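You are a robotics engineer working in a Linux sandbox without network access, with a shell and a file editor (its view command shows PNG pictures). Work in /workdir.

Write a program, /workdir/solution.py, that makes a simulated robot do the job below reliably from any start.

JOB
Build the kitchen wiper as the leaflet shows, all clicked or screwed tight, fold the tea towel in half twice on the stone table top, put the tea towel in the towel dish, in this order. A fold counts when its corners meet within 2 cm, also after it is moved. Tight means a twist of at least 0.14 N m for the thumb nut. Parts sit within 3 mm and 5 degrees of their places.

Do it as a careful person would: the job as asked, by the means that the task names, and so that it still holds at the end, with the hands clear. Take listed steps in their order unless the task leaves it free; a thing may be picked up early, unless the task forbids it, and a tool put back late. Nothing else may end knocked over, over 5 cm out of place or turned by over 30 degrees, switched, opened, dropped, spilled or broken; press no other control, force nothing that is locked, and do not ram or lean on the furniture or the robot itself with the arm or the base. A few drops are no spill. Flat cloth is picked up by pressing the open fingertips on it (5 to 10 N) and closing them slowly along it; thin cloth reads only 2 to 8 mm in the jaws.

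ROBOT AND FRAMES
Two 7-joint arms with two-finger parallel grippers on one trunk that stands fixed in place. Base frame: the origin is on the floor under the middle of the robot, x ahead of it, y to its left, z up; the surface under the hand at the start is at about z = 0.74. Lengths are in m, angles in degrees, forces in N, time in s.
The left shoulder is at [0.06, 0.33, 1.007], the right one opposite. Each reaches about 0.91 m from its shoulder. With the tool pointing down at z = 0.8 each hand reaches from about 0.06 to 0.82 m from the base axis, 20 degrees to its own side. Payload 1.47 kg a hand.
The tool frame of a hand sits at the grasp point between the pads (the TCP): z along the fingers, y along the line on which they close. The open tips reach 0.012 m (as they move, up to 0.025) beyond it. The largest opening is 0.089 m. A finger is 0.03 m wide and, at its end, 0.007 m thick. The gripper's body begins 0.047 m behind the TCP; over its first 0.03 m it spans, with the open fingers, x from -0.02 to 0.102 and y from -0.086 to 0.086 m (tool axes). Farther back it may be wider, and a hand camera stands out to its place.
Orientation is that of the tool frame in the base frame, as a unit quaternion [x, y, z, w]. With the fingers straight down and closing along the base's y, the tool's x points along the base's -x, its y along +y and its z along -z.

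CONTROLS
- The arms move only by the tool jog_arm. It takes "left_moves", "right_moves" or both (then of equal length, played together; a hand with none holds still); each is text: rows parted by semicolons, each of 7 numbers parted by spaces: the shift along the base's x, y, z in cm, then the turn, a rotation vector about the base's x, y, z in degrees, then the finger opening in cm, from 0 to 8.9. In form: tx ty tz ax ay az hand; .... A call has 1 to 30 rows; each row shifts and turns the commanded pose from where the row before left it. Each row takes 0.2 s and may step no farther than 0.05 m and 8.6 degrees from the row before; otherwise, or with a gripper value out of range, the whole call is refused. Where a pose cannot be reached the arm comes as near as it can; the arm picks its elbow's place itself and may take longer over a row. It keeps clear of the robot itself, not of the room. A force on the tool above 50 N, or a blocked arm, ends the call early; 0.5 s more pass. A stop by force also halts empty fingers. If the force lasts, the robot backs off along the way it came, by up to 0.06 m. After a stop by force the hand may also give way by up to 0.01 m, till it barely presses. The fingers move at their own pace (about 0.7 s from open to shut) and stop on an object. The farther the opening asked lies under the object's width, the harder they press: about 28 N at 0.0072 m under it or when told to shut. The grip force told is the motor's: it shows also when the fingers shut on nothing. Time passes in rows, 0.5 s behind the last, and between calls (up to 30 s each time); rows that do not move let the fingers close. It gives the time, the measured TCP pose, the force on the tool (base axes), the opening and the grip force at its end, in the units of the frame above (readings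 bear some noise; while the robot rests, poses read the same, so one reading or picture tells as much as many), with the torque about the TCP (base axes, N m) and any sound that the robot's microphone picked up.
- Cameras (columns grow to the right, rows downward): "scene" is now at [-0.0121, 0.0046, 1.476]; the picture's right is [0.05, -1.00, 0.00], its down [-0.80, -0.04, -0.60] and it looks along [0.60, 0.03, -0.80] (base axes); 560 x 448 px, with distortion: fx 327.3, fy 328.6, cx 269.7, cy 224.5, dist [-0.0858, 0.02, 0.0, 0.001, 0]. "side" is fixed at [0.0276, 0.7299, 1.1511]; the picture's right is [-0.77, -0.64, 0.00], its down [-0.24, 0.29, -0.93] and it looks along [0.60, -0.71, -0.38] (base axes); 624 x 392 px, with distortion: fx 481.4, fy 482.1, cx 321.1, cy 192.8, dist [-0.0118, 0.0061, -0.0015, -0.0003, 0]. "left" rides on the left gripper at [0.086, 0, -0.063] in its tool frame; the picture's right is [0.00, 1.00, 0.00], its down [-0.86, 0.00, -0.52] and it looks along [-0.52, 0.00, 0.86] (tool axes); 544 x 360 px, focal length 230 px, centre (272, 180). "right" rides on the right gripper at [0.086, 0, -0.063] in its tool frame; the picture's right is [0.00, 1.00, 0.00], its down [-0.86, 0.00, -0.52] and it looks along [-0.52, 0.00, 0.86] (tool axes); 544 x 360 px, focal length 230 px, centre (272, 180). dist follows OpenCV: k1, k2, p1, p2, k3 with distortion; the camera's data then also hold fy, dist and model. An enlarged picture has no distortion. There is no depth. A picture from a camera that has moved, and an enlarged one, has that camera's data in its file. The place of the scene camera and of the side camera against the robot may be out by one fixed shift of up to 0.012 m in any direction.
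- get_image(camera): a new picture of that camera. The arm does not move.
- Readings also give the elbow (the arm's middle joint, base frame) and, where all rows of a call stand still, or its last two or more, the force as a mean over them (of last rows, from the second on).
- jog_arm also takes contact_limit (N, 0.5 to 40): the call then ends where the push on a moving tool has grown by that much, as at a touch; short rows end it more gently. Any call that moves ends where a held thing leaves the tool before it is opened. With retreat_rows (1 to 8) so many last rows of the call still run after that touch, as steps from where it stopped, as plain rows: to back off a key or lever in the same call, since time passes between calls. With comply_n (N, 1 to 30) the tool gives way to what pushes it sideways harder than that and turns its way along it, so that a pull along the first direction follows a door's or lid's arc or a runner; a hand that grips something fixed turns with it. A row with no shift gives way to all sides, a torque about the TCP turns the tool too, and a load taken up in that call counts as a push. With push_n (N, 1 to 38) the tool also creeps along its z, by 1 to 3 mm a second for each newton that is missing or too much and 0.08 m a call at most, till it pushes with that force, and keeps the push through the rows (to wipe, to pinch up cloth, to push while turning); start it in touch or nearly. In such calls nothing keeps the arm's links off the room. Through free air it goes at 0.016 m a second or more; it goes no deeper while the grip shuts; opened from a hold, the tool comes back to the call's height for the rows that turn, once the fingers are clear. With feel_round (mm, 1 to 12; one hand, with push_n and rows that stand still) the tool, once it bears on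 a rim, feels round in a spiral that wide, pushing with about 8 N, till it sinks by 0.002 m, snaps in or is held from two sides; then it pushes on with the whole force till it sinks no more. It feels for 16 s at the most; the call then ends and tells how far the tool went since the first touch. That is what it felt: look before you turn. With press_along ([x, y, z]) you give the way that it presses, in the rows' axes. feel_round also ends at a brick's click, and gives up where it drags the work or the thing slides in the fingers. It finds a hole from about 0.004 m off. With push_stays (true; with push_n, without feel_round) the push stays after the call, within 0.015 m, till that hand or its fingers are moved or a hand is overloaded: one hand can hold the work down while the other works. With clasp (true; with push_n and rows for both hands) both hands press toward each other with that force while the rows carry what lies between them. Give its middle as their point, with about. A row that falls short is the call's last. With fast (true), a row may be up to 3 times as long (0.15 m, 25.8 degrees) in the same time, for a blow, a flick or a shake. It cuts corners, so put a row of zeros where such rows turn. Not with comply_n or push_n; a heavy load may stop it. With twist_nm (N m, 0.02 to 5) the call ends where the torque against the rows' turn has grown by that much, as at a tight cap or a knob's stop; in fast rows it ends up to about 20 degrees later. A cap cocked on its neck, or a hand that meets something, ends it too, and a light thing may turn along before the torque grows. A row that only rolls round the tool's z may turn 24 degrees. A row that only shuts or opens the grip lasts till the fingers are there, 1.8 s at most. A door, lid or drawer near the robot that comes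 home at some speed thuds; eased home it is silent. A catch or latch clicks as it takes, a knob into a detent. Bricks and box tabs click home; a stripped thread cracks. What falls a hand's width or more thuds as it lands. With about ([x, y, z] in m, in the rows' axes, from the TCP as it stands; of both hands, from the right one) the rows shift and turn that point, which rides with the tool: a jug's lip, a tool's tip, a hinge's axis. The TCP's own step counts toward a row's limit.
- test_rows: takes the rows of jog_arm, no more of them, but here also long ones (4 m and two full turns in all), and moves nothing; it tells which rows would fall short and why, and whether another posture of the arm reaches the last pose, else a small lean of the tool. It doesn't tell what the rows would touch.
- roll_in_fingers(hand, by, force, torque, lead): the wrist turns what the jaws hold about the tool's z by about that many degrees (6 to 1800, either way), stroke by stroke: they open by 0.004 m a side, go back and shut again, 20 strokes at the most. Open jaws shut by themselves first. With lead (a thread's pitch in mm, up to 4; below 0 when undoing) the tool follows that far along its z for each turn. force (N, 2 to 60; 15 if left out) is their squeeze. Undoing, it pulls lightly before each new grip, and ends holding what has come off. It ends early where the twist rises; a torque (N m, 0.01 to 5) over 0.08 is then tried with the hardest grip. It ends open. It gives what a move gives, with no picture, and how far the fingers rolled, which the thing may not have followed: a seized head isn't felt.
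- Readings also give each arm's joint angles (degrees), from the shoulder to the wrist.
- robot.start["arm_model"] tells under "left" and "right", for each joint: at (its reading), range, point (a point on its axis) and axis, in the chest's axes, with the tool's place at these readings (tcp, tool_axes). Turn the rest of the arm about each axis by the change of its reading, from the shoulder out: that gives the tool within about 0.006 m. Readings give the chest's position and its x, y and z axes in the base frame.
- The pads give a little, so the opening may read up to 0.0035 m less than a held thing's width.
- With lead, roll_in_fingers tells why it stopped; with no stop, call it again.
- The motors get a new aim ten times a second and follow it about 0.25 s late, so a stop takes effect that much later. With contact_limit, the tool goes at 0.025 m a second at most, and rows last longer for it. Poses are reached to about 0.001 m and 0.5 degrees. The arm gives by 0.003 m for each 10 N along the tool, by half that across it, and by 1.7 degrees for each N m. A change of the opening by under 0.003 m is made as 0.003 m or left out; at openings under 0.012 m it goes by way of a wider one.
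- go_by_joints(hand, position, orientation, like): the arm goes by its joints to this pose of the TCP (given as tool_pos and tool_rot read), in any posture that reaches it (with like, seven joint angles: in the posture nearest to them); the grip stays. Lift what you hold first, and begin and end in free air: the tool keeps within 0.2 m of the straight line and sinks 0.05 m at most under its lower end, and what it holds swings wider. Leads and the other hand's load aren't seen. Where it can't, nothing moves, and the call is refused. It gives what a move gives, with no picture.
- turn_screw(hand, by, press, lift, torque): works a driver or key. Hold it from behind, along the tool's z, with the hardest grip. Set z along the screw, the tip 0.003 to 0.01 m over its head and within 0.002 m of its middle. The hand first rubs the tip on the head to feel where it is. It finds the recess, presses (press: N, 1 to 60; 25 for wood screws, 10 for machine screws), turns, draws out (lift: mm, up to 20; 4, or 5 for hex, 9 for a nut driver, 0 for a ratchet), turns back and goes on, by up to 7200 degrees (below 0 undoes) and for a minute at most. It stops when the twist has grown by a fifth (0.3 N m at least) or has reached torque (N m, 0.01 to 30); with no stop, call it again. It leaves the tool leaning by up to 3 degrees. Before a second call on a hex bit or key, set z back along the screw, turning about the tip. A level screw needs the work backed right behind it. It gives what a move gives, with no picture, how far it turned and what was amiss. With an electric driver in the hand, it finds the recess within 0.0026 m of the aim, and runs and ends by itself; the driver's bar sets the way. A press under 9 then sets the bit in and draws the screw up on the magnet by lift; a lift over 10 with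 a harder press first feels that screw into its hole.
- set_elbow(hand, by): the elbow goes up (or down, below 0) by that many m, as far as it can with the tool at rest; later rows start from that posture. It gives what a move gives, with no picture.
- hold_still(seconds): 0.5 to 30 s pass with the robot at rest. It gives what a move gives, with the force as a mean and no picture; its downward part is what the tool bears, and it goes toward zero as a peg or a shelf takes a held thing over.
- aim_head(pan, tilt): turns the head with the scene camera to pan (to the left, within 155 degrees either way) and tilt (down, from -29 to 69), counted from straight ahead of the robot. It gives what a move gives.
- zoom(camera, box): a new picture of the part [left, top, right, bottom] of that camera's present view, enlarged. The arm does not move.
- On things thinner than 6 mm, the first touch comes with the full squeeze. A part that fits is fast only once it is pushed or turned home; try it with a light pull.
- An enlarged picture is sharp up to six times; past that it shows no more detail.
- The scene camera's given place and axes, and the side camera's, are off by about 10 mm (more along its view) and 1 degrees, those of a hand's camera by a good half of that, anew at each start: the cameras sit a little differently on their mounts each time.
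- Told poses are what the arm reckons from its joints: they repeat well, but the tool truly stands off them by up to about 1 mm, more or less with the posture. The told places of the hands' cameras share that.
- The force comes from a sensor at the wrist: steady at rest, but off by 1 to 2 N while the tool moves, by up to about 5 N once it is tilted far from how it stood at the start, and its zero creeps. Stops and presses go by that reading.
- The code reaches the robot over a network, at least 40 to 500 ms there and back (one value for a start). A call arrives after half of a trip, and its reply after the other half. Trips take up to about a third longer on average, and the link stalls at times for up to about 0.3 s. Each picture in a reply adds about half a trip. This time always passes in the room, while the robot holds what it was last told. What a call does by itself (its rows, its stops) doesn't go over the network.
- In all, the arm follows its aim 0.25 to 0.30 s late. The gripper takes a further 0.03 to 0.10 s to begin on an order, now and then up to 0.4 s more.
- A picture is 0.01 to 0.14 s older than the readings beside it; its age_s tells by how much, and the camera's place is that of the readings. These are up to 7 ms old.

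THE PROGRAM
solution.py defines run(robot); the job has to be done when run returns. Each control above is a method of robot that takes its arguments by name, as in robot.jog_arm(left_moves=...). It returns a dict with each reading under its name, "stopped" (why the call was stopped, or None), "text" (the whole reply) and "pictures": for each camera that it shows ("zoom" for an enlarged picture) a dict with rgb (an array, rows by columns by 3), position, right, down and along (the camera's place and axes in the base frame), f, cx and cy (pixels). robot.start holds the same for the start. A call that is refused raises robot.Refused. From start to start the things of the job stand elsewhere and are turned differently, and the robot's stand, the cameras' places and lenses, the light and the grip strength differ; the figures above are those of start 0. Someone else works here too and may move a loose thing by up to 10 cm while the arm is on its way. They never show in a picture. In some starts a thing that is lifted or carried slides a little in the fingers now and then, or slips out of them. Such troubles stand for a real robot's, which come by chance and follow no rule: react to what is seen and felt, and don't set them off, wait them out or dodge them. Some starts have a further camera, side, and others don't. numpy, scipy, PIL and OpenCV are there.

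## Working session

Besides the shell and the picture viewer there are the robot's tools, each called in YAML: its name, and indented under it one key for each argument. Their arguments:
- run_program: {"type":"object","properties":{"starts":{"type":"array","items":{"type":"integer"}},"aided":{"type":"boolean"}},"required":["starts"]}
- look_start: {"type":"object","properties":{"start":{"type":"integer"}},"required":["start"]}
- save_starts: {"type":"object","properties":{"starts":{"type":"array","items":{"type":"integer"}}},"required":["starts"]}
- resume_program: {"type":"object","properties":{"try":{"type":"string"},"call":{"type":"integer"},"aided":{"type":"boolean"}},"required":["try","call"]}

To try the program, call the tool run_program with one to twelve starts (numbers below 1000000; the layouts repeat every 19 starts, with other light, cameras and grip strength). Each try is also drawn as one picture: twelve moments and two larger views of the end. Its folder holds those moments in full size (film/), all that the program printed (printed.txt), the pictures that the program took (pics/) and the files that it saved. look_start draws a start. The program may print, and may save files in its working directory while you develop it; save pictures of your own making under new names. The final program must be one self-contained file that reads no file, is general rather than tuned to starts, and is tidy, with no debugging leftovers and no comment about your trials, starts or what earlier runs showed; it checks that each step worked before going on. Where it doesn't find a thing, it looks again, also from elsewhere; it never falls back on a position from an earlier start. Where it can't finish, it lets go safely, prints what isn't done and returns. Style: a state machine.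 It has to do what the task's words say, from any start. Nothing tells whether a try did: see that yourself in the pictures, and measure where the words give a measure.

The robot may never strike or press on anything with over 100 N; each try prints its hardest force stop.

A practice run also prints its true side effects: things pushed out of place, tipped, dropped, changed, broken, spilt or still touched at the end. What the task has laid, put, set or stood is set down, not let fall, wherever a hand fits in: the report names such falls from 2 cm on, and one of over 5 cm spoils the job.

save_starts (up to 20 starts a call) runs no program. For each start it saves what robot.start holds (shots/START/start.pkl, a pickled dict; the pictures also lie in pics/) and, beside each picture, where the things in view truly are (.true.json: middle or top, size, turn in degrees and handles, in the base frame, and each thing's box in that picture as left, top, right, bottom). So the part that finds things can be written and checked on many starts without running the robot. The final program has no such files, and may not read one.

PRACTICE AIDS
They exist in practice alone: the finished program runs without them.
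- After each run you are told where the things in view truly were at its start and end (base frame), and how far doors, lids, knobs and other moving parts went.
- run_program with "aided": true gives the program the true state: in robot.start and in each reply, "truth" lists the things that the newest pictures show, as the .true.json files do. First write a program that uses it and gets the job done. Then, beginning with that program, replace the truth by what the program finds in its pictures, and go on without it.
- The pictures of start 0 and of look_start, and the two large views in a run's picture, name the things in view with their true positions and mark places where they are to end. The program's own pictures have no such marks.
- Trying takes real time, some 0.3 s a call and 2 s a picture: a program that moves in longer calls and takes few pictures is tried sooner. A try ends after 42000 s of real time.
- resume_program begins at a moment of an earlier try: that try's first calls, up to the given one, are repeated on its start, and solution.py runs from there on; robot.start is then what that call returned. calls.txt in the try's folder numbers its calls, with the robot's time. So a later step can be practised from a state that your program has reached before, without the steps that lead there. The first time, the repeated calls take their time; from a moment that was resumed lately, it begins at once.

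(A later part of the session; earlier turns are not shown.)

```bash
cd /workdir/dev; sed -n 216,430p p71_towel.py
```

```text
        return sorted(found, key=lambda pinch: pinch.cost)

    def pairs(self, tips, ridges):
        """The ways in which the two hands can pinch at two places, best first."""
        pairs = [pair for arms in (self.body.arms, self.body.arms[::-1])
                 for pair in itertools.product(*map(self.pinches, arms, tips, ridges))
                 if arms_gap({pair[0].arm: self.aside(*pair), pair[1].arm: pair[1].pose}) > ARM_GAP]
        return sorted(pairs, key=lambda pair: sum(pinch.cost - 10 * pinch.tip[1] * pinch.arm.shoulder[1] for pinch in pair))

    @staticmethod
    def aside(pinch, other):
        """The pose in which a hand that has pinched leaves room for the other one."""
        tilt = np.clip((0.24 - distance(pinch.tip, other.tip)) / 0.003, 0, 30)
        lean = lean_towards(pinch.yaw, pinch.pitch) + lean_towards(bearing(other.tip - pinch.tip), tilt)
        return reaching(pinch.arm, pinch.tip + 0.008 * UP, pinch.yaw, lean) or pinch.pose.raised(0.008)

    def hover(self, arm, pose, opening, alone):
        """Bring a hand over the towel, and make sure that the towel still lies as it was seen."""
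        self.hands.go(arm, pose.raised(HOVER), opening, alone)
        cloth, place = self.cloth, at_height(tip_of(pose, opening), CLOTH_Z)
        plan = Plan(self.hands.eyes[arm].look([place], 0.09), place - 0.08, place + 0.08, cloth.plan.z, 2 * MM,
                    self.bench.blinds)
        steep = plan.seen & (plan.slant < 1.2)
        points, green = plan.points(steep), plan.mask("green")[steep]
        inside = cloth.plan.sample(ndimage.binary_erosion(cloth.green, iterations=4), points)
        outside = ~cloth.plan.sample(ndimage.binary_dilation(cloth.mask, iterations=6), points)
        mismatch = np.mean((inside & ~green) | (outside & green))
        log("  hover", round(mismatch, 3))
        if mismatch > 0.12:
            raise Lost("the towel has been moved")

    def touch_down(self, arm, pose, force):
        if arm.lower(pose.raised(-0.005), force) > 0.017:
            raise Lost("the fingers met something on their way to the towel")

    def pinch(self, pinch, force=PINCH_FORCE):
        """Press both fingertips evenly on the cloth and shut them along it."""
        arm = pinch.arm
        arm.reach(pinch.pose.raised(0.015))
        arm.stay(2)
        idle_force, idle_torque = arm.force, arm.torque
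        self.touch_down(arm, pinch.pose, 3)
        arm.push(force)
        for _ in range(4):
            tip, load = tip_of(arm.aim, pinch.opening), arm.force - idle_force
            torque = arm.torque - idle_torque - np.cross(tip - arm.aim.pos, load)
            uneven = torque @ heading(pinch.yaw) / max(load[2], 1) / (pinch.opening / 2 + 0.0035)
            log("  uneven", round(uneven, 2), (tip - pinch.tip) * 1000)
            if abs(uneven) < 0.45:
                break
            turn = turn_by(0.7 * np.clip(uneven, -1, 1) * heading(pinch.yaw))
            arm.move(Frame(tip + turn @ (arm.aim.pos - tip), turn @ arm.aim.axes), push_n=force)
            arm.stay(2, push_n=force)
        arm.shut_slowly(force)
        arm.back_off(0.006)
        self.check_grip([arm], "did not pinch up the towel")

    def grip_ridge(self, pinch):
        """Put the open fingers round a standing ridge, just over the cloth, and shut them."""
        arm = pinch.arm
        arm.reach(pinch.pose.raised(0.025), opening=pinch.opening)
        if arm.lower(pinch.pose, 5) > 0.005:
            raise Lost("the fingers met something on their way to the towel")
        arm.stay(opening=0.0)
        self.check_grip([arm], "missed the ridge of the towel")

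    def scoop(self, pinch, outwards):
        """Hold folded cloth down with one finger, and fold its crease up against that finger with the other."""
        arm = pinch.arm
        tool = tool_frame(np.zeros(3), pinch.yaw, lean_towards(pinch.yaw, pinch.pitch) + lean_towards(outwards + 180, 4))
        side = -np.sign(tool.axes[:, 1] @ heading(outwards))
        openings = np.arange(pinch.opening, 0.0115, -0.004)
        poses = [tool.shifted(pinch.tip - tool.world([0, side * opening / 2, tip_length(opening)]))
                 for opening in [*openings, 0.006, 0.006]]
        self.hover(arm, poses[0], pinch.opening, alone=True)
        arm.reach(poses[0].raised(0.02))
        self.touch_down(arm, poses[0], 3)
        poses = [pose.raised(arm.pose.pos[2] - poses[0].pos[2]) for pose in poses[1:]]
        self.body.call("jog_arm", **{f"{arm.side}_moves": arm.rows(poses, [*openings, 0.0])})
        arm.aim, arm.opening = poses[-1], 0.0
        self.check_grip([arm], "did not scoop up the towel")

    def take(self, hold):
        """Make the pinches of a hold, one hand after the other."""
        first, *others = hold.pinches
        self.hover(first.arm, first.pose, first.opening, alone=True)
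        self.pinch(first)
        for second in others:
            first.arm.move(self.aside(first, second), step=0.01)
            self.hands.go(second.arm, second.pose.raised(HOVER), second.opening, alone=False)
            self.pinch(second)

    @staticmethod
    def check_grip(arms, failure="lost the towel"):
        for arm in arms:
            if not arm.holds_something:
                raise Lost(f"the {arm.side} hand {failure}")

    def follow(self, hold, stages, step):
        way = [stage for stage in hold.way(*stages) if stage]
        stopped = self.body.move_together(way, step)["stopped"]
        self.check_grip(hold.arms)
        if stopped or not all([arm.has_arrived() for arm in hold.arms]):
            raise Setback("the towel did not get where it was carried")

    def stretch(self, hold, stage):
        """Draw the hands apart until the cloth between them is taut; returns their distance."""
        near, taut = stage.copy(), stage.copy()
        near[4], taut[4] = max(stage[4], hold.span - 0.01), hold.span + 0.008
        self.follow(hold, [near], 0.01)
        self.body.move_together([hold.poses(taut) or hold.poses(near)], 0.001, contact_limit=1.5)
        self.check_grip(hold.arms)
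        span = distance(*(tip_of(arm.pose) for arm in hold.arms))
        log("  span", round(span, 4), round(hold.span, 4))
        return span

    def hang_and_lay(self, lay):
        hold = lay.hold
        self.follow(hold, lay.lift, 0.025)
        span = self.stretch(hold, lay.lift[-1]) if len(hold.pinches) == 2 else 0.0
        shot(self.body, "hang")
        self.follow(hold, lay.stages(span), 0.012)
        shot(self.body, "laid")

    def hang_and_haul(self, haul):
        hold, (arm,) = haul.hold, haul.hold.arms
        self.follow(hold, haul.lift, 0.02)
        arm.stay(5)
        gaps(self.body, "hang", haul)
        self.follow(hold, haul.stages[:2], 0.025)
        shot(self.body, "beside")
        self.follow(hold, haul.stages[1:3], 0.012)
        gaps(self.body, "hauled", haul)
        if arm.lower(hold.poses(haul.stages[3])[arm], 4, 0.012) > 0.008:
            raise Lost("the fingers met something where the towel was to lie")
        gaps(self.body, "landed", haul)

    def unroll(self, lay):
        """Undo the pinches: press on the cloth, and open the fingers while they draw it on."""
        arms = lay.hold.arms
        for arm in arms:
            arm.lower(arm.aim.raised(-0.008), 2)
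        self.body.play({arm: [arm.aim] * 2 for arm in arms}, push_n=5)
        shares = np.linspace(0, 1, 9)[1:]
        openings = list(np.interp(shares, (0.125, 1), (0.013, PINCH_OPENING + 0.006)))
        moves = {f"{arm.side}_moves": arm.rows([arm.aim.shifted(share * UNROLL * heading(lay.course)) for share in shares], openings)
                 for arm in arms}
        self.body.call("jog_arm", push_n=5, **moves)
        for arm in arms:
            arm.aim, arm.opening = arm.pose, openings[-1]
        shot(self.body, "unrolled")
        for arm in arms:
            arm.back_off(0.04)

    def release(self, arms):
        """Open the fingers a little and draw them off the cloth along their length."""
        for arm in arms:
            arm.opening = arm.width + 0.012
        self.body.play({arm: [arm.aim] for arm in arms})
        for back, up in ((0.035, 0.0), (0.0, 0.03)):
            self.body.move_together([{arm: arm.aim.shifted(up * UP - back * arm.aim.axes[:, 2]) for arm in arms}], 0.01)

    def put_down(self):
        """Lay whatever the hands still hold of the towel on the table, and let go of it."""
        arms = [arm for arm in self.body.arms if arm.holds_something]
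        if not arms:
            return
        tip = np.mean([tip_of(arm.aim) for arm in arms], axis=0)
        if tip[2] > TABLE_Z + 0.03 or tip[0] < self.bench.front:
            for arm in set(self.body.arms) - set(arms):
                self.hands.get_clear(arm)
                self.hands.park(arm)
            over = np.array([self.bench.front + 0.1, np.clip(tip[1], -0.1, 0.1), max(tip[2], TABLE_Z + 0.07)])
            shifts = [at_height(tip, over[2]) - tip, over - tip]
            self.body.move_together([{arm: arm.aim.shifted(shift) for arm in arms} for shift in shifts], 0.02)
            shift = np.array([0.15, 0.0, TABLE_Z + TUFT_HEIGHT - over[2]])
            self.body.move_together([{arm: arm.aim.shifted(shift) for arm in arms}], 0.012, contact_limit=5)
        self.release(arms)

    def presses(self, arm, start, end):
        """The poses with which shut fingers can slide cloth from one place to another, best first."""
        found = []
        for roll, tilt in itertools.product((180, 120, 240), (0, 15, 30)):
            yaw, lean = arm.azimuth(start) + roll, lean_towards(arm.azimuth(start), tilt)
            poses = [tip_frame(at_height(point, CLOTH_Z), yaw, lean) for point in (start, end)]
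            if all(can_take(arm, pose.raised(HOVER)) and self.is_free({arm: pose}) for pose in poses):
                found.append((tilt + abs(roll - 180) / 10, arm, *poses))
        return found

    def slide(self, *strokes):
        """Slide places on the towel over the table, each from a start to an end, a hand for each."""
        ways = [way for arms in (self.body.arms, self.body.arms[::-1])
                for way in itertools.product(*(self.presses(arm, *stroke) for arm, stroke in zip(arms, strokes)))
                if arms_gap({arm: pose for _, arm, pose, _ in way}) > ARM_GAP + 0.02]
        if not ways:
            return False
        way = min(ways, key=lambda way: sum(cost + 50 * distance(pose.pos, arm.shoulder) for cost, arm, pose, _ in way))
        for index, (_, arm, start, _) in enumerate(way):
            self.hover(arm, start, 0.0, alone=index == 0)
        for _, arm, start, _ in way:
            arm.reach(start.raised(0.015))
            self.touch_down(arm, start, 2)
        self.body.play({arm: [arm.aim] * 2 for _, arm, _, _ in way}, push_n=4)
        self.body.move_together([{arm: arm.aim.shifted(end.pos - start.pos) for _, arm, start, end in way}],
                                0.004 if len(way) == 2 else 0.01, push_n=4)
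        for _, arm, _, _ in way:
            arm.back_off(0.04)
        return True
```

```bash
cd /workdir/dev; cat p72_fold.py
```

```text
# ---------------------------------------------------------------- folding the tea towel

CORNER_INSET, FLAP = 0.02, 0.03
RIDGE_OPENING, RIDGE_PITCH, RIDGE_HEIGHT = 0.05, 12, 0.007
SCOOP_OPENING, SCOOP_BITE, TAIL = 0.04, 0.028, 0.157
DISH_FLOOR = 0.004


class Folder:
    """Knows how the towel is spread, folded and put away."""

    def __init__(self, hands):
        self.hands, self.bench, self.body = hands, hands.bench, hands.body
        self.fingers = ClothHands(hands)
        self.arm = hands.body.right
        self.place = None
        self.folds, self.crease = 0, None
        self.smoothings = self.hauls = 0

    @property
    def cloth(self):
        return self.fingers.cloth

    def views_of(self, place):
        """Pictures of a place from two sides, each taken from as near as the right hand gets."""
        lookouts = []
        for offset in (-0.12, 0.06):
            over = at_height(place, 1.06) + offset * heading(90)
            beyond = max(0.0, distance(over, self.arm.shoulder) - 0.6)
            azimuth = self.arm.azimuth(over)
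            lean = lean_towards(azimuth, min(30.0, beyond / 0.006))
            lookouts.append(tool_frame(over - beyond * heading(azimuth), max(90.0, azimuth + 50), lean))
        return self.hands.tour(self.arm, lookouts)

    def cloth_in(self, views, place):
        """The towel as the views show it round a place, or None."""
        bench = self.bench
        low, high = np.maximum(place[:2] - 0.4, (bench.front - 0.1, -1)), place[:2] + 0.4
        plan = functools.reduce(Plan.take_in, [Plan(view, low, high, CLOTH_Z + 2 * MM * self.folds, MM, bench.blinds) for view in views])
        dish = plan.under(bench.dish.frame.world(1.3 * DISH_SOLID))
        patches = blobs(towel_mask(plan, dish) & plan.seen, 0.005 / MM ** 2)
        return Cloth(plan, max(patches, key=np.sum)) if patches else None

    def look(self):
        """Find the towel where it was left, or else anywhere on the table."""
        bench = self.bench
        middle = bench.front + 0.2
        places = [bench.towel.mean(axis=0) if self.place is None else self.place,
                  *(np.array([middle, y, TABLE_Z]) for y in (0.0, -0.35, 0.2))]
        for place in places:
            for _ in range(2):
                cloth = self.cloth_in(self.views_of(place), place)
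                if cloth and distance(cloth.middle, place) < 0.12:
                    self.fingers.cloth, self.place = cloth, cloth.middle
                    self.fingers.obstacles = bench.obstacles(towel=False)
                    seen(self.body, cloth)
                    return
                if cloth is None:
                    break
                place = cloth.middle
        raise Lost("the tea towel was not found")

    def find_dish(self):
        self.bench.dish = find_dish(self.views_of(self.bench.dish.middle), self.bench)

    def best_lay(self, holds, width, cost, courses, overhang=0.0, **style):
        """The cheapest way to lay the towel on a free place that one of the holds can go."""
        bench = self.bench
        things = spatial.cKDTree(thinned(bench.obstacles(sheet=False, towel=False))[:, :2])
        ends = np.stack(np.meshgrid(bench.front + np.arange(0.03, 0.5, 0.015), np.arange(-0.3, 0.3, 0.03),
                                    TABLE_Z + LANDING), axis=-1).reshape(-1, 3)
        lays = []
        for hold, turn in itertools.product(holds, range(-180, 180, 15)):
            for course in courses(hold):
                options = [Lay(hold, end, course + turn, hold.line + turn, **style) for end in ends]
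                prints = options[0].footprint(width) + (ends - ends[0])[:, None]
                ahead, across, _ = np.moveaxis(bench.leaflet.foot.local(prints), -1, 0)
                free = ((prints[..., 0] > bench.front - overhang) & (prints[..., 1] < bench.left_end)
                        & ((ahead < -0.035) | (abs(across) > LEAFLET_WIDTH / 2 + 0.035))).all(axis=1)
                costs = cost(prints, course + turn) + abs(turn) / 180 + sum(pinch.cost for pinch in hold.pinches) / 3
                lays += [(costs[index], options[index], prints[index]) for index in np.flatnonzero(free)]
        tries = collections.Counter()
        for _, lay, footprint in sorted(lays, key=lambda option: option[0]):
            family = (id(lay.hold), lay.course, lay.line)
            if tries[family] > 25 or things.query(footprint[:, :2])[0].min() < 0.035:
                continue
            stages = lay.stages(lay.hold.span)
            if (self.fingers.is_passable(lay.hold.way(stages[-1])) and (lay.lands_upright() or not lay.unrolls)
                    and all(self.fingers.is_passable(lay.hold.way(*part)) for part in (stages, lay.lift))):
                log("  lay", lay.end, round(lay.course), round(lay.line), "tried", tries.total())
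                self.place = footprint.mean(axis=0)
                return lay
            tries[family] += 1
            if sum(tries.values()) > 800:
                break
        return None

    def middle_cost(self, prints, best_course, course):
        """How far each footprint is from where both hands reach it well, and from the best course."""
        middles = prints.mean(axis=1)
        farthest = np.maximum(prints[..., 0].max(axis=1) - 0.68, 0)
        nearest = np.maximum(max(0.33, self.bench.front + 0.03) - prints[..., 0].min(axis=1), 0)
        return np.hypot(middles[:, 0] - 0.52, middles[:, 1]) / 0.15 + farthest / 0.06 + nearest / 0.04 + abs(wrap(course - best_course)) / 30

    def spread(self, edge):
        """Hang the towel from the ends of an edge and lay it down flat; returns whether the hands can."""
        tips, ridges = [], []
        for corner in edge.ends:
            along, inwards = (corner.short, corner.long) if edge.is_short else (corner.long, corner.short)
            tips.append(corner.pos + CORNER_INSET * along + FLAP * inwards)
            ridges.append(bearing(along))
        span = min(edge.seen_length, edge.length) - 2 * CORNER_INSET
        holds = [Hold(list(pair), bearing(tips[1] - tips[0]), span, edge.depth - FLAP - PINCH_OPENING / 2)
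                 for pair in self.fingers.pairs(tips, ridges)[:2]]
        lay = self.best_lay(holds, edge.length, lambda prints, course: self.middle_cost(prints, 0, course),
                            lambda hold: [hold.line - 90], overhang=0.05, unrolls=True)
        if lay:
            self.fingers.take(lay.hold)
            self.fingers.hang_and_lay(lay)
            self.fingers.unroll(lay)
        return bool(lay)

    def draw_nearer(self, edge):
        """Slide an edge by its leading corner to where both hands reach it."""
        shift = at_height((min(edge.middle[0], 0.64, self.bench.front + 0.3), 0.0), CLOTH_Z) - edge.middle
        corner = max(edge.ends, key=lambda corner: corner.pos @ shift)
        start = corner.pos + CORNER_INSET * (corner.short + corner.long)
        slack = (edge.length - np.linalg.norm(edge.chord)) * unit(corner.pos - edge.middle)
        for share in (1, 0.7, 0.4):
            if self.fingers.slide((start, start + share * (shift + slack / 2))):
                self.place = self.place + share * shift / 2
                return True
        return False

    def shake_out(self):
        """Lift the towel by one corner, or by its farthest point, and lay it down anew."""
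        cloth = self.cloth
        farthest = cloth.outline[np.argmax(np.linalg.norm(cloth.outline - cloth.middle, axis=1))]
        points = [corner.pos + 0.024 * (corner.short + corner.long) for corner in cloth.corners]
        for point in points + [farthest + 0.03 * unit(cloth.middle - farthest), cloth.middle]:
            ridge = bearing(point - cloth.middle)
            holds = [Hold([pinch], ridge + 90, 0.0, 0.4, crosswise=True)
                     for arm in self.body.arms for pinch in self.fingers.pinches(arm, point, ridge)]
            lay = self.best_lay(holds, 0.18, lambda prints, course: self.middle_cost(prints, course, course),
                                lambda hold: [hold.line - 90])
            if lay:
                self.fingers.take(lay.hold)
                self.fingers.hang_and_lay(lay)
                return self.fingers.release(lay.hold.arms)
        raise Setback("no hand can get at the tea towel")

    def slack_lines(self):
        """The edges and diagonals of the spread towel that fall short of their length, worst first."""
        corners, diagonal = self.cloth.corners, math.hypot(TOWEL_WIDTH, TOWEL_LENGTH)
        lines = [(edge.ends, edge.length, 0.003 if edge.is_short else 0.005) for edge in self.cloth.edges]
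        lines += [(corners[first::2], diagonal, 0.009) for first in (0, 1)]
        slacks = [((length - distance(ends[0].pos, ends[1].pos)) / allowed, ends, length) for ends, length, allowed in lines]
        log("  slack", [round(1000 * (length - distance(ends[0].pos, ends[1].pos)), 1) for ends, length, _ in lines])
        return [line[1:] for line in sorted(slacks, key=lambda line: -line[0]) if line[0] > 1 + self.smoothings / 3]

    def smooth(self, ends, length):
        """Slide two corners apart until the cloth between them is taut; returns whether the hands can."""
        strokes = []
        for corner, other in (ends, ends[::-1]):
            start = corner.pos + CORNER_INSET * (corner.short + corner.long)
            pull = (length - distance(corner.pos, other.pos)) / 2 + 0.003
            strokes.append((start, start + pull * unit(corner.pos - other.pos)))
        return self.fingers.slide(*strokes)

    def fold_lengthwise(self):
        """Lift the towel by its long middle line and lay it down doubled; returns whether the hands can."""
        edges = [edge for edge in self.cloth.edges if edge.is_short]
        tips = [edge.middle + 0.024 * left_of(unit(edge.chord)) for edge in edges]
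        holds = [Hold(list(pair), bearing(tips[1] - tips[0]), TOWEL_LENGTH - 0.048, (TOWEL_WIDTH - PINCH_OPENING) / 2)
                 for pair in self.fingers.pairs(tips, [bearing(edge.chord) + 90 for edge in edges])]
        lay = self.best_lay(holds, TOWEL_LENGTH, lambda prints, course: self.middle_cost(prints, 180, course),
                            lambda hold: [hold.line - 90, hold.line + 90], tilt=45)
        if lay:
            self.fingers.take(lay.hold)
            self.fingers.hang_and_lay(lay)
            self.fingers.release(lay.hold.arms)
            self.folds, self.crease = 1, lay.course
        return bool(lay)

    def excess(self):
        """How much wider than a neatly folded towel the outline is; infinite if it has another shape."""
        box = self.cloth.box(self.crease)
        sides = np.linalg.norm(np.roll(box, -1, axis=0) - box, axis=1)
        log("  size", sides * 1000)
        widths, lengths = (sides[1::2], sides[::2]) if self.folds == 1 else (sides[::2], sides[1::2])
        if np.all(abs(lengths - TOWEL_LENGTH / self.folds + 0.006) < 0.018 * self.folds) and widths.min() > 0.11:
            return widths.max() - TOWEL_WIDTH / 2
        return np.inf

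    def lies_in_dish(self):
        places = self.bench.dish.frame.local(self.cloth.outline)[:, :2]
        return inside_convex(DISH_SOLID[hull_order(DISH_SOLID[:, :2]), :2], places, 0.0).all()

    def best_haul(self, grips, goals, height):
        """The best way to haul the towel to the first goal that allows it; a goal is an end and a course."""
        for end, course in goals:
            hauls = [Haul(Hold([pinch], pinch.yaw, 0.0, TAIL), self.bench.front - 0.04, end, course, line, height)
                     for pinch in grips for line in course + np.arange(-450, 631, 180) if abs(line - pinch.yaw) < 200]
            hauls = [haul for haul in hauls if self.fingers.is_passable(haul.way)]
            if hauls:
                haul = min(hauls, key=lambda haul: haul.cost)
                log("  haul", end, round(course), round(haul.hold.line), round(haul.line), round(haul.cost))
                return haul
        raise Setback("the hand cannot draw the towel over the table's edge")

    def haul_onto_table(self, grips):
        obstacles = self.bench.obstacles(sheet=False, towel=False)
        ends = np.array([(self.bench.front + 0.21, y, TABLE_Z + TUFT_HEIGHT) for y in (-0.1, -0.05, -0.15, 0, -0.2, 0.05, 0.1)])
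        taken = intrudes(obstacles, ends, 0, [block((-220, 40), (-95, 95), (0,))])
        return self.best_haul(grips, [(end, 0.0) for end in ends[~taken]], 0.035)

    def haul(self, haul):
        self.place = haul.end - 0.07 * heading(haul.course)
        self.fingers.hang_and_haul(haul)
        self.fingers.release([self.arm])
        self.folds, self.crease = 2, haul.course

    def fold_crosswise(self):
        """Gather a ridge across the doubled towel, lift the towel by it and haul it onto the table."""
        fingers = self.fingers
        _, _, first, second = self.cloth.box(self.crease)
        middle, inwards = (first + second) / 2, left_of(unit(first - second))
        crease = self.cloth.border(middle - 0.06 * inwards, -inwards)
        pinches = {pinch.yaw: pinch for pinch in
                   fingers.pinches(self.arm, crease + 0.021 * inwards, bearing(inwards), (RIDGE_PITCH,), RIDGE_OPENING)}
        tip = at_height((crease + middle) / 2, TABLE_Z + RIDGE_HEIGHT)
        haul = self.haul_onto_table([replace(pinch, tip=tip, pitch=0.0) for pinch in pinches.values()])
        pinch, (grip,) = pinches[haul.hold.line], haul.hold.pinches
        fingers.hover(self.arm, pinch.pose, pinch.opening, alone=True)
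        fingers.pinch(pinch, 10)
        self.arm.stay(opening=RIDGE_OPENING)
        self.arm.move(self.arm.aim.raised(0.03))
        fingers.grip_ridge(grip)
        shot(self.body, "gripped")
        self.hauls = 0
        self.haul(haul)

    def scoop_and_haul(self, choose):
        """Scoop the twice folded towel up by its last crease; `choose` gives the haul for the possible grips."""
        box = self.cloth.box(self.crease + 180)
        first, second = (box[end] + (TOWEL_LENGTH / 2 - SCOOP_BITE) * unit(box[3 - end] - box[end]) for end in (0, 1))
        tip, ridge = (first + second) / 2, bearing(second - first)
        self.fingers.obstacles = self.bench.obstacles(self.bench.dish, towel=False)
        haul = choose(self.fingers.pinches(self.arm, tip, ridge, opening=SCOOP_OPENING, z=TABLE_Z + 0.006))
        self.fingers.scoop(haul.hold.pinches[0], ridge + 90)
        self.haul(haul)

    def even_out(self):
        """Haul the twice folded towel onto the table once more, which lines its layers up."""
        self.hauls += 1
        self.scoop_and_haul(self.haul_onto_table)

    def stow(self):
        """Haul the twice folded towel from the table's edge over the rim into the dish."""
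        dish = self.bench.dish.frame
        courses = np.clip(wrap(dish.yaw, 180) / 2, -15, 15) + np.array([0, 6, -6, 12, -12])
        goals = [(dish.pos + 0.07 * heading(course) + (TUFT_HEIGHT + DISH_FLOOR) * UP, course) for course in courses]
        self.scoop_and_haul(lambda grips: self.best_haul(grips, goals, 0.07))
```

```bash
cd /workdir/dev; cat p8_survey.py p9_job.py; cat xdev.py xj.py xo.py mk.sh res.sh sumry.sh; ls ../runs | tail -15; ls ../runs/063_start1 | head -20; nproc; free -g
```

```text
# ---------------------------------------------------------------- looking over the table

FORWARD = lean_towards(0, 20)
LEFT_LOOKOUTS = [tool_frame([0.36, 0.08, 1.08], 0), tool_frame([0.60, 0.10, 1.08], 130, FORWARD),
                 tool_frame([0.64, 0.33, 1.08], 215, FORWARD), tool_frame([0.36, 0.42, 1.08], -20)]
RIGHT_LOOKOUTS = [tool_frame([0.38, -0.42, 1.08], 20), tool_frame([0.62, -0.25, 1.08], 180, FORWARD / 2),
                  tool_frame([0.52, -0.06, 1.0], 110)]


class Surveyor:
    """Finds out where everything lies, and how the hand cameras sit."""

    def __init__(self, hands):
        self.hands, self.bench = hands, hands.bench
        self.left, self.right = hands.body.arms

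    def sightings(self, views, kinds, blinds, freedom=ON_TABLE):
        low = (self.bench.front or PARTS_LOW[0], PARTS_LOW[1])
        return [(part, view.pixel_size(part.middle)) for view in views
                for part in find_parts(view, kinds, low, TABLE_HIGH, blinds, freedom)]

    def first_look(self):
        """Work out the left camera's mount, the leaflet's place and the table's edge."""
        bench, eye = self.bench, self.hands.eyes[self.left]
        self.right.take_posture(PARKING["right"])
        self.left.take_posture(LEFT_LOOKOUTS[0])
        views = self.hands.tour(self.left, LEFT_LOOKOUTS)
        rough = merged(self.sightings(views, (HANDLE, BAR, HEAD), (), (30, 30, 15, 0, 0, 20)))
        rough = [Part(part.kind, Frame.level(at_height(part.frame.pos, TABLE_Z), part.frame.yaw)) for part in rough]
        eye.error = mount_error(rough, views)
        views = eye.corrected(views)
        bench.leaflet = Leaflet.find(views)
        bench.front = table_edge(views, (TABLE_LOW[0], -0.6), (0.56, 0.5), 0, 1) + 0.01
        self.find_parts(views, 0)
        used = bench.obstacles()[:, 1].max()
        bench.left_end = max(used, table_edge(views, (bench.front, used + 0.01), (bench.front + 0.32, 0.9), 1, -1) - 0.05)
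        log("survey", eye.error.pos * 1000, rotation_vector(eye.error.axes))
        long_parts = [part for part in bench.things if not part.kind.is_round]
        near = min((part for part in long_parts if part.kind is not STRIP), key=lambda part: abs(distance(part.middle, self.left.shoulder) - 0.45))
        close = []
        for roll in (300, 220, 140, 60):
            pose = tool_frame(at_height(near.middle, 0.85), self.left.azimuth(near.middle) + roll)
            self.hands.go(self.left, bench.leaflet.kept_away(pose))
            close.append(eye.look(near.frame.world(near.kind.shape.points), 0.01))
        eye.error = mount_error(long_parts, views + close * 2)
        log("close", eye.error.pos * 1000, rotation_vector(eye.error.axes))
        views = eye.corrected(views)
        for part in long_parts:
            part.frame = fit_shape(part.kind.shape, part.frame, views, blinds=bench.blinds)[0]
        eye = self.hands.eyes[self.right]
        right_views = self.hands.tour(self.right, RIGHT_LOOKOUTS)
        eye.error = mount_error(long_parts, right_views, measured=True)
        log("right", eye.error.pos * 1000, rotation_vector(eye.error.axes))
        right_views = eye.corrected(right_views)
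        bench.towel = carved(right_views, towel_mask, (0.005, 0.02, 0.035, 0.05), bench)
        bench.dish = find_dish(right_views, bench)

    def look_again(self, step):
        """Find the work and the parts that are left anew; the right hand looks too if one is missing."""
        views = self.hands.tour(self.left, LEFT_LOOKOUTS)
        self.find_parts(views, step)
        if len(self.bench.parts) < len(SEATS) - step:
            self.find_parts(views + self.hands.tour(self.right, RIGHT_LOOKOUTS), step)

    def find_parts(self, views, step):
        bench = self.bench
        for kind in WORK_KINDS[step:step + 2]:
            works = merged(self.sightings(views, [kind], bench.blinds), 0.8 if kind is HEAD else 0.6)
            if works:
                break
        else:
            raise Lost(f"the {WORK_KINDS[step].name} was not found")
        bench.work = Part(WORK_KINDS[step], works[0].frame)
        needed = [seat.kind for seat in SEATS[step:]]
        parts = merged(self.sightings(views, set(needed), bench.blinds + works[0].solids * (kind is not HEAD)))
        bench.parts = [part for kind in KINDS
                       for part in [part for part in parts if part.kind is kind][:needed.count(kind)]]


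# ---------------------------------------------------------------- the state machine

State = enum.Enum("State", "SURVEY PLAN SHIFT_PART LAY_PART_DOWN MOVE_WORK TAKE_PART FIT_PART PRESS_PART SCREW_PART CHECK_PART "
                           "RECOVER FIND_ON_WORK SET_WIPER_ASIDE FIND_DISH LOOK_AT_TOWEL SPREAD_TOWEL SMOOTH_TOWEL "
                           "FOLD_LENGTHWISE FOLD_CROSSWISE EVEN_OUT_TOWEL STOW_TOWEL DONE GIVE_UP")
MAX_SETBACKS, MAX_TOWEL_LOOKS = 6, 40


class Job:
    """Each state is the method of its name; it returns the next state or raises a Setback."""

    def __init__(self, robot):
        self.body, self.bench = Body(robot), Bench()
        self.hands = Hands(self.body, self.bench)
        self.surveyor, self.builder = Surveyor(self.hands), Builder(self.hands)
        self.folder = Folder(self.hands)
        self.state = State.SURVEY
        self.surveyed = self.wiper_is_aside = False
        self.part = None
        self.setbacks = self.towel_looks = 0

    def run(self):
        while self.state not in (State.DONE, State.GIVE_UP):
            try:
                self.state = getattr(self, self.state.name.lower())()
            except Setback as setback:
                print(f"Setback in {self.state.name}: {setback}.")
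                self.setbacks += 1
                self.state = State.RECOVER if self.setbacks <= MAX_SETBACKS else State.GIVE_UP
        if self.state is State.GIVE_UP:
            self.give_up()
        else:
            print("The wiper is built, and the folded tea towel lies in its dish.")

    def survey(self):
        self.surveyor.first_look()
        self.surveyed = True
        return State.PLAN

    def plan(self):
        """Choose what to do next for the current step of the leaflet."""
        builder, bench = self.builder, self.bench
        if builder.step == len(SEATS):
            return State.SET_WIPER_ASIDE
        if builder.site is None:
            builder.choose_site()
        on_site = builder.work_is_on_site()
        wanted = builder.next_part()
        blocking = [part for part in builder.in_the_way(builder.site)
                    if not (part is wanted and (on_site or part.kind is HANDLE))]
        if blocking:
            self.part = blocking[0]
            return State.SHIFT_PART
        if not on_site:
            return State.MOVE_WORK
        self.part = wanted
        return State.TAKE_PART

    def shift_part(self):
        self.hands.pick(self.part, self.builder.fetching_grasp)
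        return State.LAY_PART_DOWN

    def lay_part_down(self):
        self.hands.put_down(self.builder.free_spot(self.hands.load))
        return State.PLAN

    def move_work(self):
        self.builder.move_work()
        return State.PLAN

    def take_part(self):
        self.hands.pick(self.part, self.builder.best_grasp)
        return State.FIT_PART if self.hands.load.fits else State.LAY_PART_DOWN

    def fit_part(self):
        builder, arm = self.builder, self.builder.arm
        for _ in range(3):
            if builder.insert(builder.bring()):
                break
            arm.back_off(0.02)
        else:
            raise Setback(f"the {self.part.kind.name} does not go on")
        self.bench.parts.remove(self.part)
        if self.part.kind is NUT:
            return State.SCREW_PART
        self.hands.let_go()
        arm.back_off(0.03)
        return State.PRESS_PART if self.part.kind in SNAP_KINDS and not builder.snapped else State.CHECK_PART

    def press_part(self):
        if not self.builder.press_home():
            raise Setback(f"the {self.builder.seat.kind.name} did not snap in")
        return State.CHECK_PART

    def screw_part(self):
        builder = self.builder
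        builder.screw_down()
        builder.arm.back_off(0.025)
        excess = builder.feel_top()
        builder.arm.back_off(0.03)
        if abs(excess) > 2 * MM:
            raise Setback("the thumb nut is stuck above its place")
        return State.CHECK_PART

    def check_part(self):
        builder, bench = self.builder, self.bench
        height = builder.height_on_seat()
        if height is None or abs(height) > 3 * MM:
            raise Lost(f"the {builder.seat.kind.name} is not in its place")
        builder.step += 1
        bench.work.kind = WORK_KINDS[builder.step]
        moved = builder.site is None or distance(bench.work.frame.pos, builder.site.pos) > 0.02
        builder.site = None if moved or builder.step == HANDLE_STEP else bench.work.frame
        self.setbacks = 0
        return State.PLAN

    def set_wiper_aside(self):
        self.builder.set_aside()
        self.wiper_is_aside = True
        return State.FIND_DISH

    def find_dish(self):
        self.folder.find_dish()
        return State.LOOK_AT_TOWEL

    def look_at_towel(self):
        """Choose what to do next from how the towel lies."""
        folder = self.folder
        folder.look()
        self.towel_looks += 1
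        self.setbacks = 0
        excess = folder.excess() if folder.folds else np.inf
        if folder.folds == 2 and folder.lies_in_dish():
            folder.folds = 2 if excess < 0.02 else 1
            return State.DONE if folder.folds == 2 else State.GIVE_UP
        if self.towel_looks > MAX_TOWEL_LOOKS:
            return State.GIVE_UP
        if folder.folds == 2 and excess < 0.04:
            return State.EVEN_OUT_TOWEL if excess > 0.008 and folder.hauls < 2 else State.STOW_TOWEL
        if folder.folds == 1 and excess < 0.005:
            return State.FOLD_CROSSWISE
        folder.folds = 0
        if len(folder.cloth.edges) == 4 and folder.cloth.lies_open > 0.8:
            return State.SMOOTH_TOWEL
        return State.SPREAD_TOWEL

    def spread_towel(self):
        folder = self.folder
        folder.smoothings = 0
        edges = sorted(folder.cloth.edges, key=lambda edge: -min(corner.merit for corner in edge.ends))
        if not any(map(folder.spread, edges)) and not any(map(folder.draw_nearer, edges)):
            folder.shake_out()
        return State.LOOK_AT_TOWEL

    def smooth_towel(self):
        folder = self.folder
        if not any(folder.smooth(*line) for line in folder.slack_lines()):
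            return State.FOLD_LENGTHWISE
        folder.smoothings += 1
        return State.LOOK_AT_TOWEL

    def fold_lengthwise(self):
        return State.LOOK_AT_TOWEL if self.folder.fold_lengthwise() else State.SPREAD_TOWEL

    def fold_crosswise(self):
        self.folder.fold_crosswise()
        return State.FIND_DISH

    def even_out_towel(self):
        self.folder.even_out()
        return State.FIND_DISH

    def stow_towel(self):
        self.folder.stow()
        return State.FIND_DISH

    def recover(self):
        """Empty the hands safely and look at everything again."""
        self.empty_hands()
        if not self.surveyed:
            return State.SURVEY
        if self.wiper_is_aside:
            return State.FIND_DISH
        self.surveyor.look_again(self.builder.step)
        self.builder.site = None
        return State.FIND_ON_WORK if self.builder.part_is_unaccounted_for() else State.PLAN

    def empty_hands(self):
        hands = self.hands
        try:
            if self.wiper_is_aside:
                self.folder.fingers.put_down()
            elif hands.load and grips(hands.load.arm, hands.load.part.kind):
                hands.put_down(hands.load.part.frame)
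        finally:
            hands.load = None
            for arm in self.body.arms:
                hands.get_clear(arm)

    def give_up(self):
        """Let go safely, and tell what is not done."""
        try:
            self.empty_hands()
        except Setback as setback:
            print(f"Setback while letting go: {setback}.")
        undone = [f"fitting the {seat.kind.name}" for seat in SEATS[self.builder.step:]]
        undone += ["the first fold", "the second fold"][self.folder.folds:]
        print("Not done:", ", ".join([*undone, "putting the tea towel in its dish."]))

    def find_on_work(self):
        """A part that is no longer on the table may already sit on the work."""
        builder, kind = self.builder, self.builder.seat.kind
        builder.go_to_seat()
        if builder.height_on_seat() is None:
            raise Lost(f"a {kind.name} is missing")
        self.body.sounds.clear()
        return State.SCREW_PART if kind is NUT else State.PRESS_PART if kind in SNAP_KINDS else State.CHECK_PART


def run(robot):
    Job(robot).run()


# ---- dev wrapper
import pickle, sys, io, base64, types, re, time
np.set_printoptions(precision=4,suppress=True,linewidth=200)
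def truth(b,name): return [t for t in b.readings.get('truth',[]) if t['name']==name]
def extra(r):
    t=' | '.join(l for l in r['text'].split('\n') if not any(l.startswith(k) for k in('left_','right_','chest','head pan','time_s','truth')) and 'joints allow' not in l)
    return t.replace('the force on the tool changed by as much as was asked; the commanded pose now lies on the row\'s line, as far along as the tool got','TOUCH')
COUNT=[0]
LOG=open('log.txt','w')
def log(*a):
    print(*a,file=LOG); LOG.flush()
_call=Body.call
def _logged(self,control,**k):
    r=_call(self,control,**k)
    self.count=COUNT[0]=getattr(self,'count',0)+1
    if control in('zoom','get_image'):
        log(self.count,control,k.get('camera'),k.get('box')); return r
    sides=[s for s in('left','right') if s+'_moves' in k or k.get('hand')==s]
    o={a:b for a,b in k.items() if not a.endswith('_moves') and a not in('hand','like','orientation','position')}
    for s in sides:
        a=getattr(self,s); y,l=yaw_and_lean(a.pose)
        log(self.count,'t%.1f'%r['time_s'],control[:4],s[0],k.get(s+'_moves','').count(';')+1,o or '',a.pose.pos,'y%.1f l%.1f'%(y,np.linalg.norm(l)),'F',a.force.round(1),'Tz',a.reading('torque')[2],'g',a.width,a.reading('finger_force'),extra(r))
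    return r
Body.call=_logged
_fit=fit_shape
def draw(view,items,name):
    im=np.clip(view.colour*140,0,255).astype(np.uint8); im=cv2.resize(im,None,fx=1.5,fy=1.5,interpolation=cv2.INTER_CUBIC)
    for shape,frame,*bl in items:
        for p in view.outline(shape,frame,*bl)[3]:
            cv2.circle(im,tuple(np.round(((p+0.5)*1.5-0.5)*8).astype(int).tolist()),6,(0,255,0),-1,cv2.LINE_AA,3)
    cv2.imwrite(name,im[...,::-1])
def _kinds(): return {'dish':DISH,**{'k%d'%i:k for i,k in enumerate(KINDS)},**{'w%d'%i:k for i,k in enumerate(WORK_KINDS) if i},**{'s%d'%i:k for i,k in enumerate(SEATS)}}
def _module():
    m=types.ModuleType(__name__); m.__dict__.update(globals()); sys.modules[__name__]=m
def save(obj,body,tag=''):
    _module(); ids={id(v):k for k,v in _kinds().items()}; ids[id(body.robot)]='robot'
    class P(pickle.Pickler):
        def persistent_id(s,o): return ids.get(id(o))
    body.readings.pop('pictures',None)
    with open('ck%04d.pkl'%body.count,'wb') as f: P(f).dump(obj)
    log('CHECKPOINT',body.count,tag)
def load(path,robot):
    _module(); table={**_kinds(),'robot':robot}
    class U(pickle.Unpickler):
        def persistent_load(s,k): return table[k]
    return U(io.BytesIO(base64.b64decode(path))).load()
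def report(b,bench):
    for p in bench.things:
        t=[t for t in truth(b,p.kind.name) if distance(t['centre'],p.middle)<0.04]
        log('  ',p.kind.name,p.frame.pos,round(p.frame.yaw,1),round(p.merit,2),[(x['centre'],x['yaw'],x['tilt']) for x in t])
import traceback
SHOT=[0]
def corners(b):
    t=truth(b,'tea towel')
    return (np.array(t[0]['own_corners']),t[0]) if t else (None,None)
def shot(b,tag):
    if not SHOTS: return
    SHOT[0]+=1; cam='side' if 'side' in b.robot.start['pictures'] and SHOTS=='side' else 'scene'
    v=View(b.call('get_image',camera=cam)['pictures'][cam]); c,t=corners(b)
    if c is not None: log('CORNERS',tag,((c-[0,0,0.74])*1000).round().astype(int).tolist(),'tip',(tip_of(b.right.pose)*1000-[0,0,740]).round(),b.right.width)
    p=np.mean([a.pose.pos for a in b.arms if a.holds_something] or [b.right.pose.pos],axis=0)
    if c is not None: p=(p+c.mean(axis=0))/2
    u=v.project(p); w=min(0.25*v.focal/v.camera.local(p)[2],v.size[1]/1.6-1); h=w*.8
    u=np.clip(u,[w,h],v.size-[w,h]); pic=b.call('zoom',camera=cam,box=[round(u[0]-w),round(u[1]-h),round(u[0]+w),round(u[1]+h)])['pictures']['zoom']
    cv2.imwrite('s%02d_%s.png'%(SHOT[0],tag),cv2.resize(np.asarray(pic['rgb'])[...,2::-1],(480,384),interpolation=cv2.INTER_AREA))
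def gaps(b,tag,haul):
    if 'truth' not in b.robot.start: return
    b.call('get_image',camera='scene'); c,t=corners(b); tip=tip_of(b.right.pose); d=truth(b,'towel dish')
    if c is None: return
    D=max(np.linalg.norm(p-q) for p in c for q in c)
    log('LAY',tag,'max %.0f'%(D*1000),'ahead',((c-tip)@heading(haul.course)*1000).round(),'side',((c-tip)@heading(haul.course+90)*1000).round(),'z',((c[:,2]-0.74)*1000).round(),b.right.width,d and d[0].get('top',d[0].get('centre'))[:2])
def seen(b,cl):
    SHOT[0]+=1; pl=cl.plan; im=np.clip(pl.raw*200,0,255).astype(np.uint8); im[~pl.seen]=0
    for q in pl.pixels(cl.outline[::2]).round().astype(int): im[q[1],q[0]]=(255,255,0)
    P=lambda p:tuple(pl.pixels(p).round().astype(int).tolist())
    for k in cl.corners:
        cv2.line(im,P(k.pos),P(k.pos+0.02*k.short),(255,0,0),1); cv2.line(im,P(k.pos),P(k.pos+0.02*k.long),(0,0,255),1)
    c,t=corners(b); txt='%.2f '%cl.lies_open
    if t:
        for i,q in enumerate(c): cv2.circle(im,P(q),2,[(255,0,0),(0,255,255),(0,0,255),(255,0,255)][i],-1)
        D=lambda i,j:round(1000*np.linalg.norm(c[i]-c[j])); d=[D(0,1),D(2,3),D(1,2),D(0,3),D(0,2),D(1,3)]
        log('RESULT seen',cl.middle[:2].round(3),'open %.2f/%.2f'%(cl.lies_open,t['lies_open']),'merits',[round(float(k.merit),2) for k in cl.corners],'edges',len(cl.edges),'true',d,'top',round(t['top_z']*1000-740)); txt+=str(d)
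    m=np.array(P(cl.middle)); h=220; im=np.pad(im,((h,h),(h,h),(0,0)))[m[1]+20:m[1]+2*h-20,m[0]:m[0]+2*h]
    im=np.ascontiguousarray(im[::-1,::-1]); cv2.putText(im,txt,(4,394),0,0.5,(255,0,0),1); cv2.imwrite('s%02d_seen.png'%SHOT[0],im[...,::-1])
def _wrap(name):
    f=getattr(Job,name)
    def g(self):
        if name in CKS and hasattr(self.body,'count'):
            keep=self.folder.fingers.cloth; self.folder.fingers.cloth=None; save(self,self.body,name); self.folder.fingers.cloth=keep
        log('STATE',name,self.builder.step,self.part.kind.name if self.part and name in('shift_part','take_part') else '')
        if name==STOP[0]:
            STOP[1]-=1
            if STOP[1]<0: return State.DONE
        try: r=f(self)
        except Setback as e:
            log('SETBACK',e)
            if STOP[2]: shot(self.body,'setback'); print(e); return State.DONE
            raise
        if name in('survey','recover'): report(self.body,self.bench)
        return r
    setattr(Job,name,g)
CKS=('plan','recover','look_at_towel','set_wiper_aside','find_dish')
for _s in State:
    if hasattr(Job,_s.name.lower()) and _s.name!='GIVE_UP': _wrap(_s.name.lower())
def run(robot):
    job=load(CK,robot) if CK else Job(robot)
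    if CK:
        job.state=State[job.state.name]
        if not hasattr(job.bench,'left_end') or job.bench.left_end is None: job.bench.left_end=0.62
        if not isinstance(job.bench.dish,Part): job.bench.dish=Part(DISH,Frame.level(at_height(job.bench.dish.mean(axis=0),TABLE_Z)))
        if not hasattr(job,'folder'): job.folder=Folder(job.hands)
        for a,b in ((job,Job.__new__(Job)),(job.folder,Folder(job.hands))):
            for k,v in b.__dict__.items(): a.__dict__.setdefault(k,v)
        job.__dict__.setdefault('towel_looks',0); job.__dict__.setdefault('wiper_is_aside',(FIRST or job.state.name) in ('FIND_DISH','LOOK_AT_TOWEL'))
        if FIRST: job.state=State[FIRST]
    job.run()
def views(b,tag):
    """pictures of the held towel from the other hand"""
    L=b.left; tip=tip_of(b.right.pose); y=yaw_and_lean(b.right.pose)[0]
    SHOT[0]+=1; pic=b.call('get_image',camera='right')['pictures']['right']
    cv2.imwrite('s%02d_%s.png'%(SHOT[0],tag),cv2.resize(np.asarray(pic['rgb'])[...,2::-1],(544,360),interpolation=cv2.INTER_AREA))
SHOTS=False; STOP=[None,0,False]; FIRST=None
#!/bin/bash
# mk.sh files... ; CK=path embeds a checkpoint
cd /workdir/dev; cat p[0-9]*.py "$@" > ../solution.py
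if [ $# -gt 0 ]; then if [ -n "$CK" ]; then echo "CK='$(base64 -w0 /workdir/runs/$CK)'" >> ../solution.py; else echo "CK=None" >> ../solution.py; fi; fi
python3 -m py_compile ../solution.py
#!/bin/bash
# res.sh run : short log + montage
cd /workdir/runs/$1; awk '/STATE (find_dish|look_at_towel)/{f=1} f' log.txt | grep -v -e '^[0-9]* zoom' -e get_image -e CHECKPOINT | grep -e '^[A-Z ]' -e '^dish' -e reach -e "left the" -e short | cut -c1-${2:-200}; grep CHECKPOINT log.txt | awk '/towel|dish/{printf "%s ",$2}'; echo; tail -3 printed.txt | cut -c1-200; cd /workdir/dev; python3 mont.py ${3:-4} ${4:-0.9} ../runs/$1/s[0-9]*.png
#!/bin/bash
# sumry.sh run : one block per start
for d in $(ls -d /workdir/runs/$1_start* | sort -t t -k3 -n); do echo "== $(basename $d): $(grep -o ' t[0-9.]*' $d/log.txt | tail -1) $(tail -1 $d/printed.txt | cut -c1-${2:-90})"
awk '/^STATE/{s=$2;n=$3; if(s~/spread|smooth|fold|even|stow/)printf "%s ",substr(s,1,6)} /^SETBACK/{printf "\n   !%s(%s) %s\n",s,n,substr($0,9,70)} /^LAY landed/{printf "[%s] ",$4} /^RESULT seen/{match($0,/open [0-9.]*/);printf "%s ",substr($0,RSTART+6,3)} END{print ""}' $d/log.txt | grep -v '^$'; done
060_start6
061_start6
062_start6
063_start0
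063_start1
063_start13
063_start14
063_start15
063_start17
063_start18
063_start2
063_start3
063_start4
063_start7
063_start8
calls.txt
ck0039.pkl
ck0060.pkl
ck0071.pkl
ck0089.pkl
ck0107.pkl
ck0133.pkl
ck0160.pkl
ck0185.pkl
ck0196.pkl
ck0214.pkl
ck0296.pkl
ck0307.pkl
ck0396.pkl
ck0425.pkl
ck0437.pkl
ck0460.pkl
ck0472.pkl
ck0498.pkl
ck0523.pkl
2
               total        used        free      shared  buff/cache   available
Mem:               3           0           3           0           0           3
Swap:              0           0           0
```

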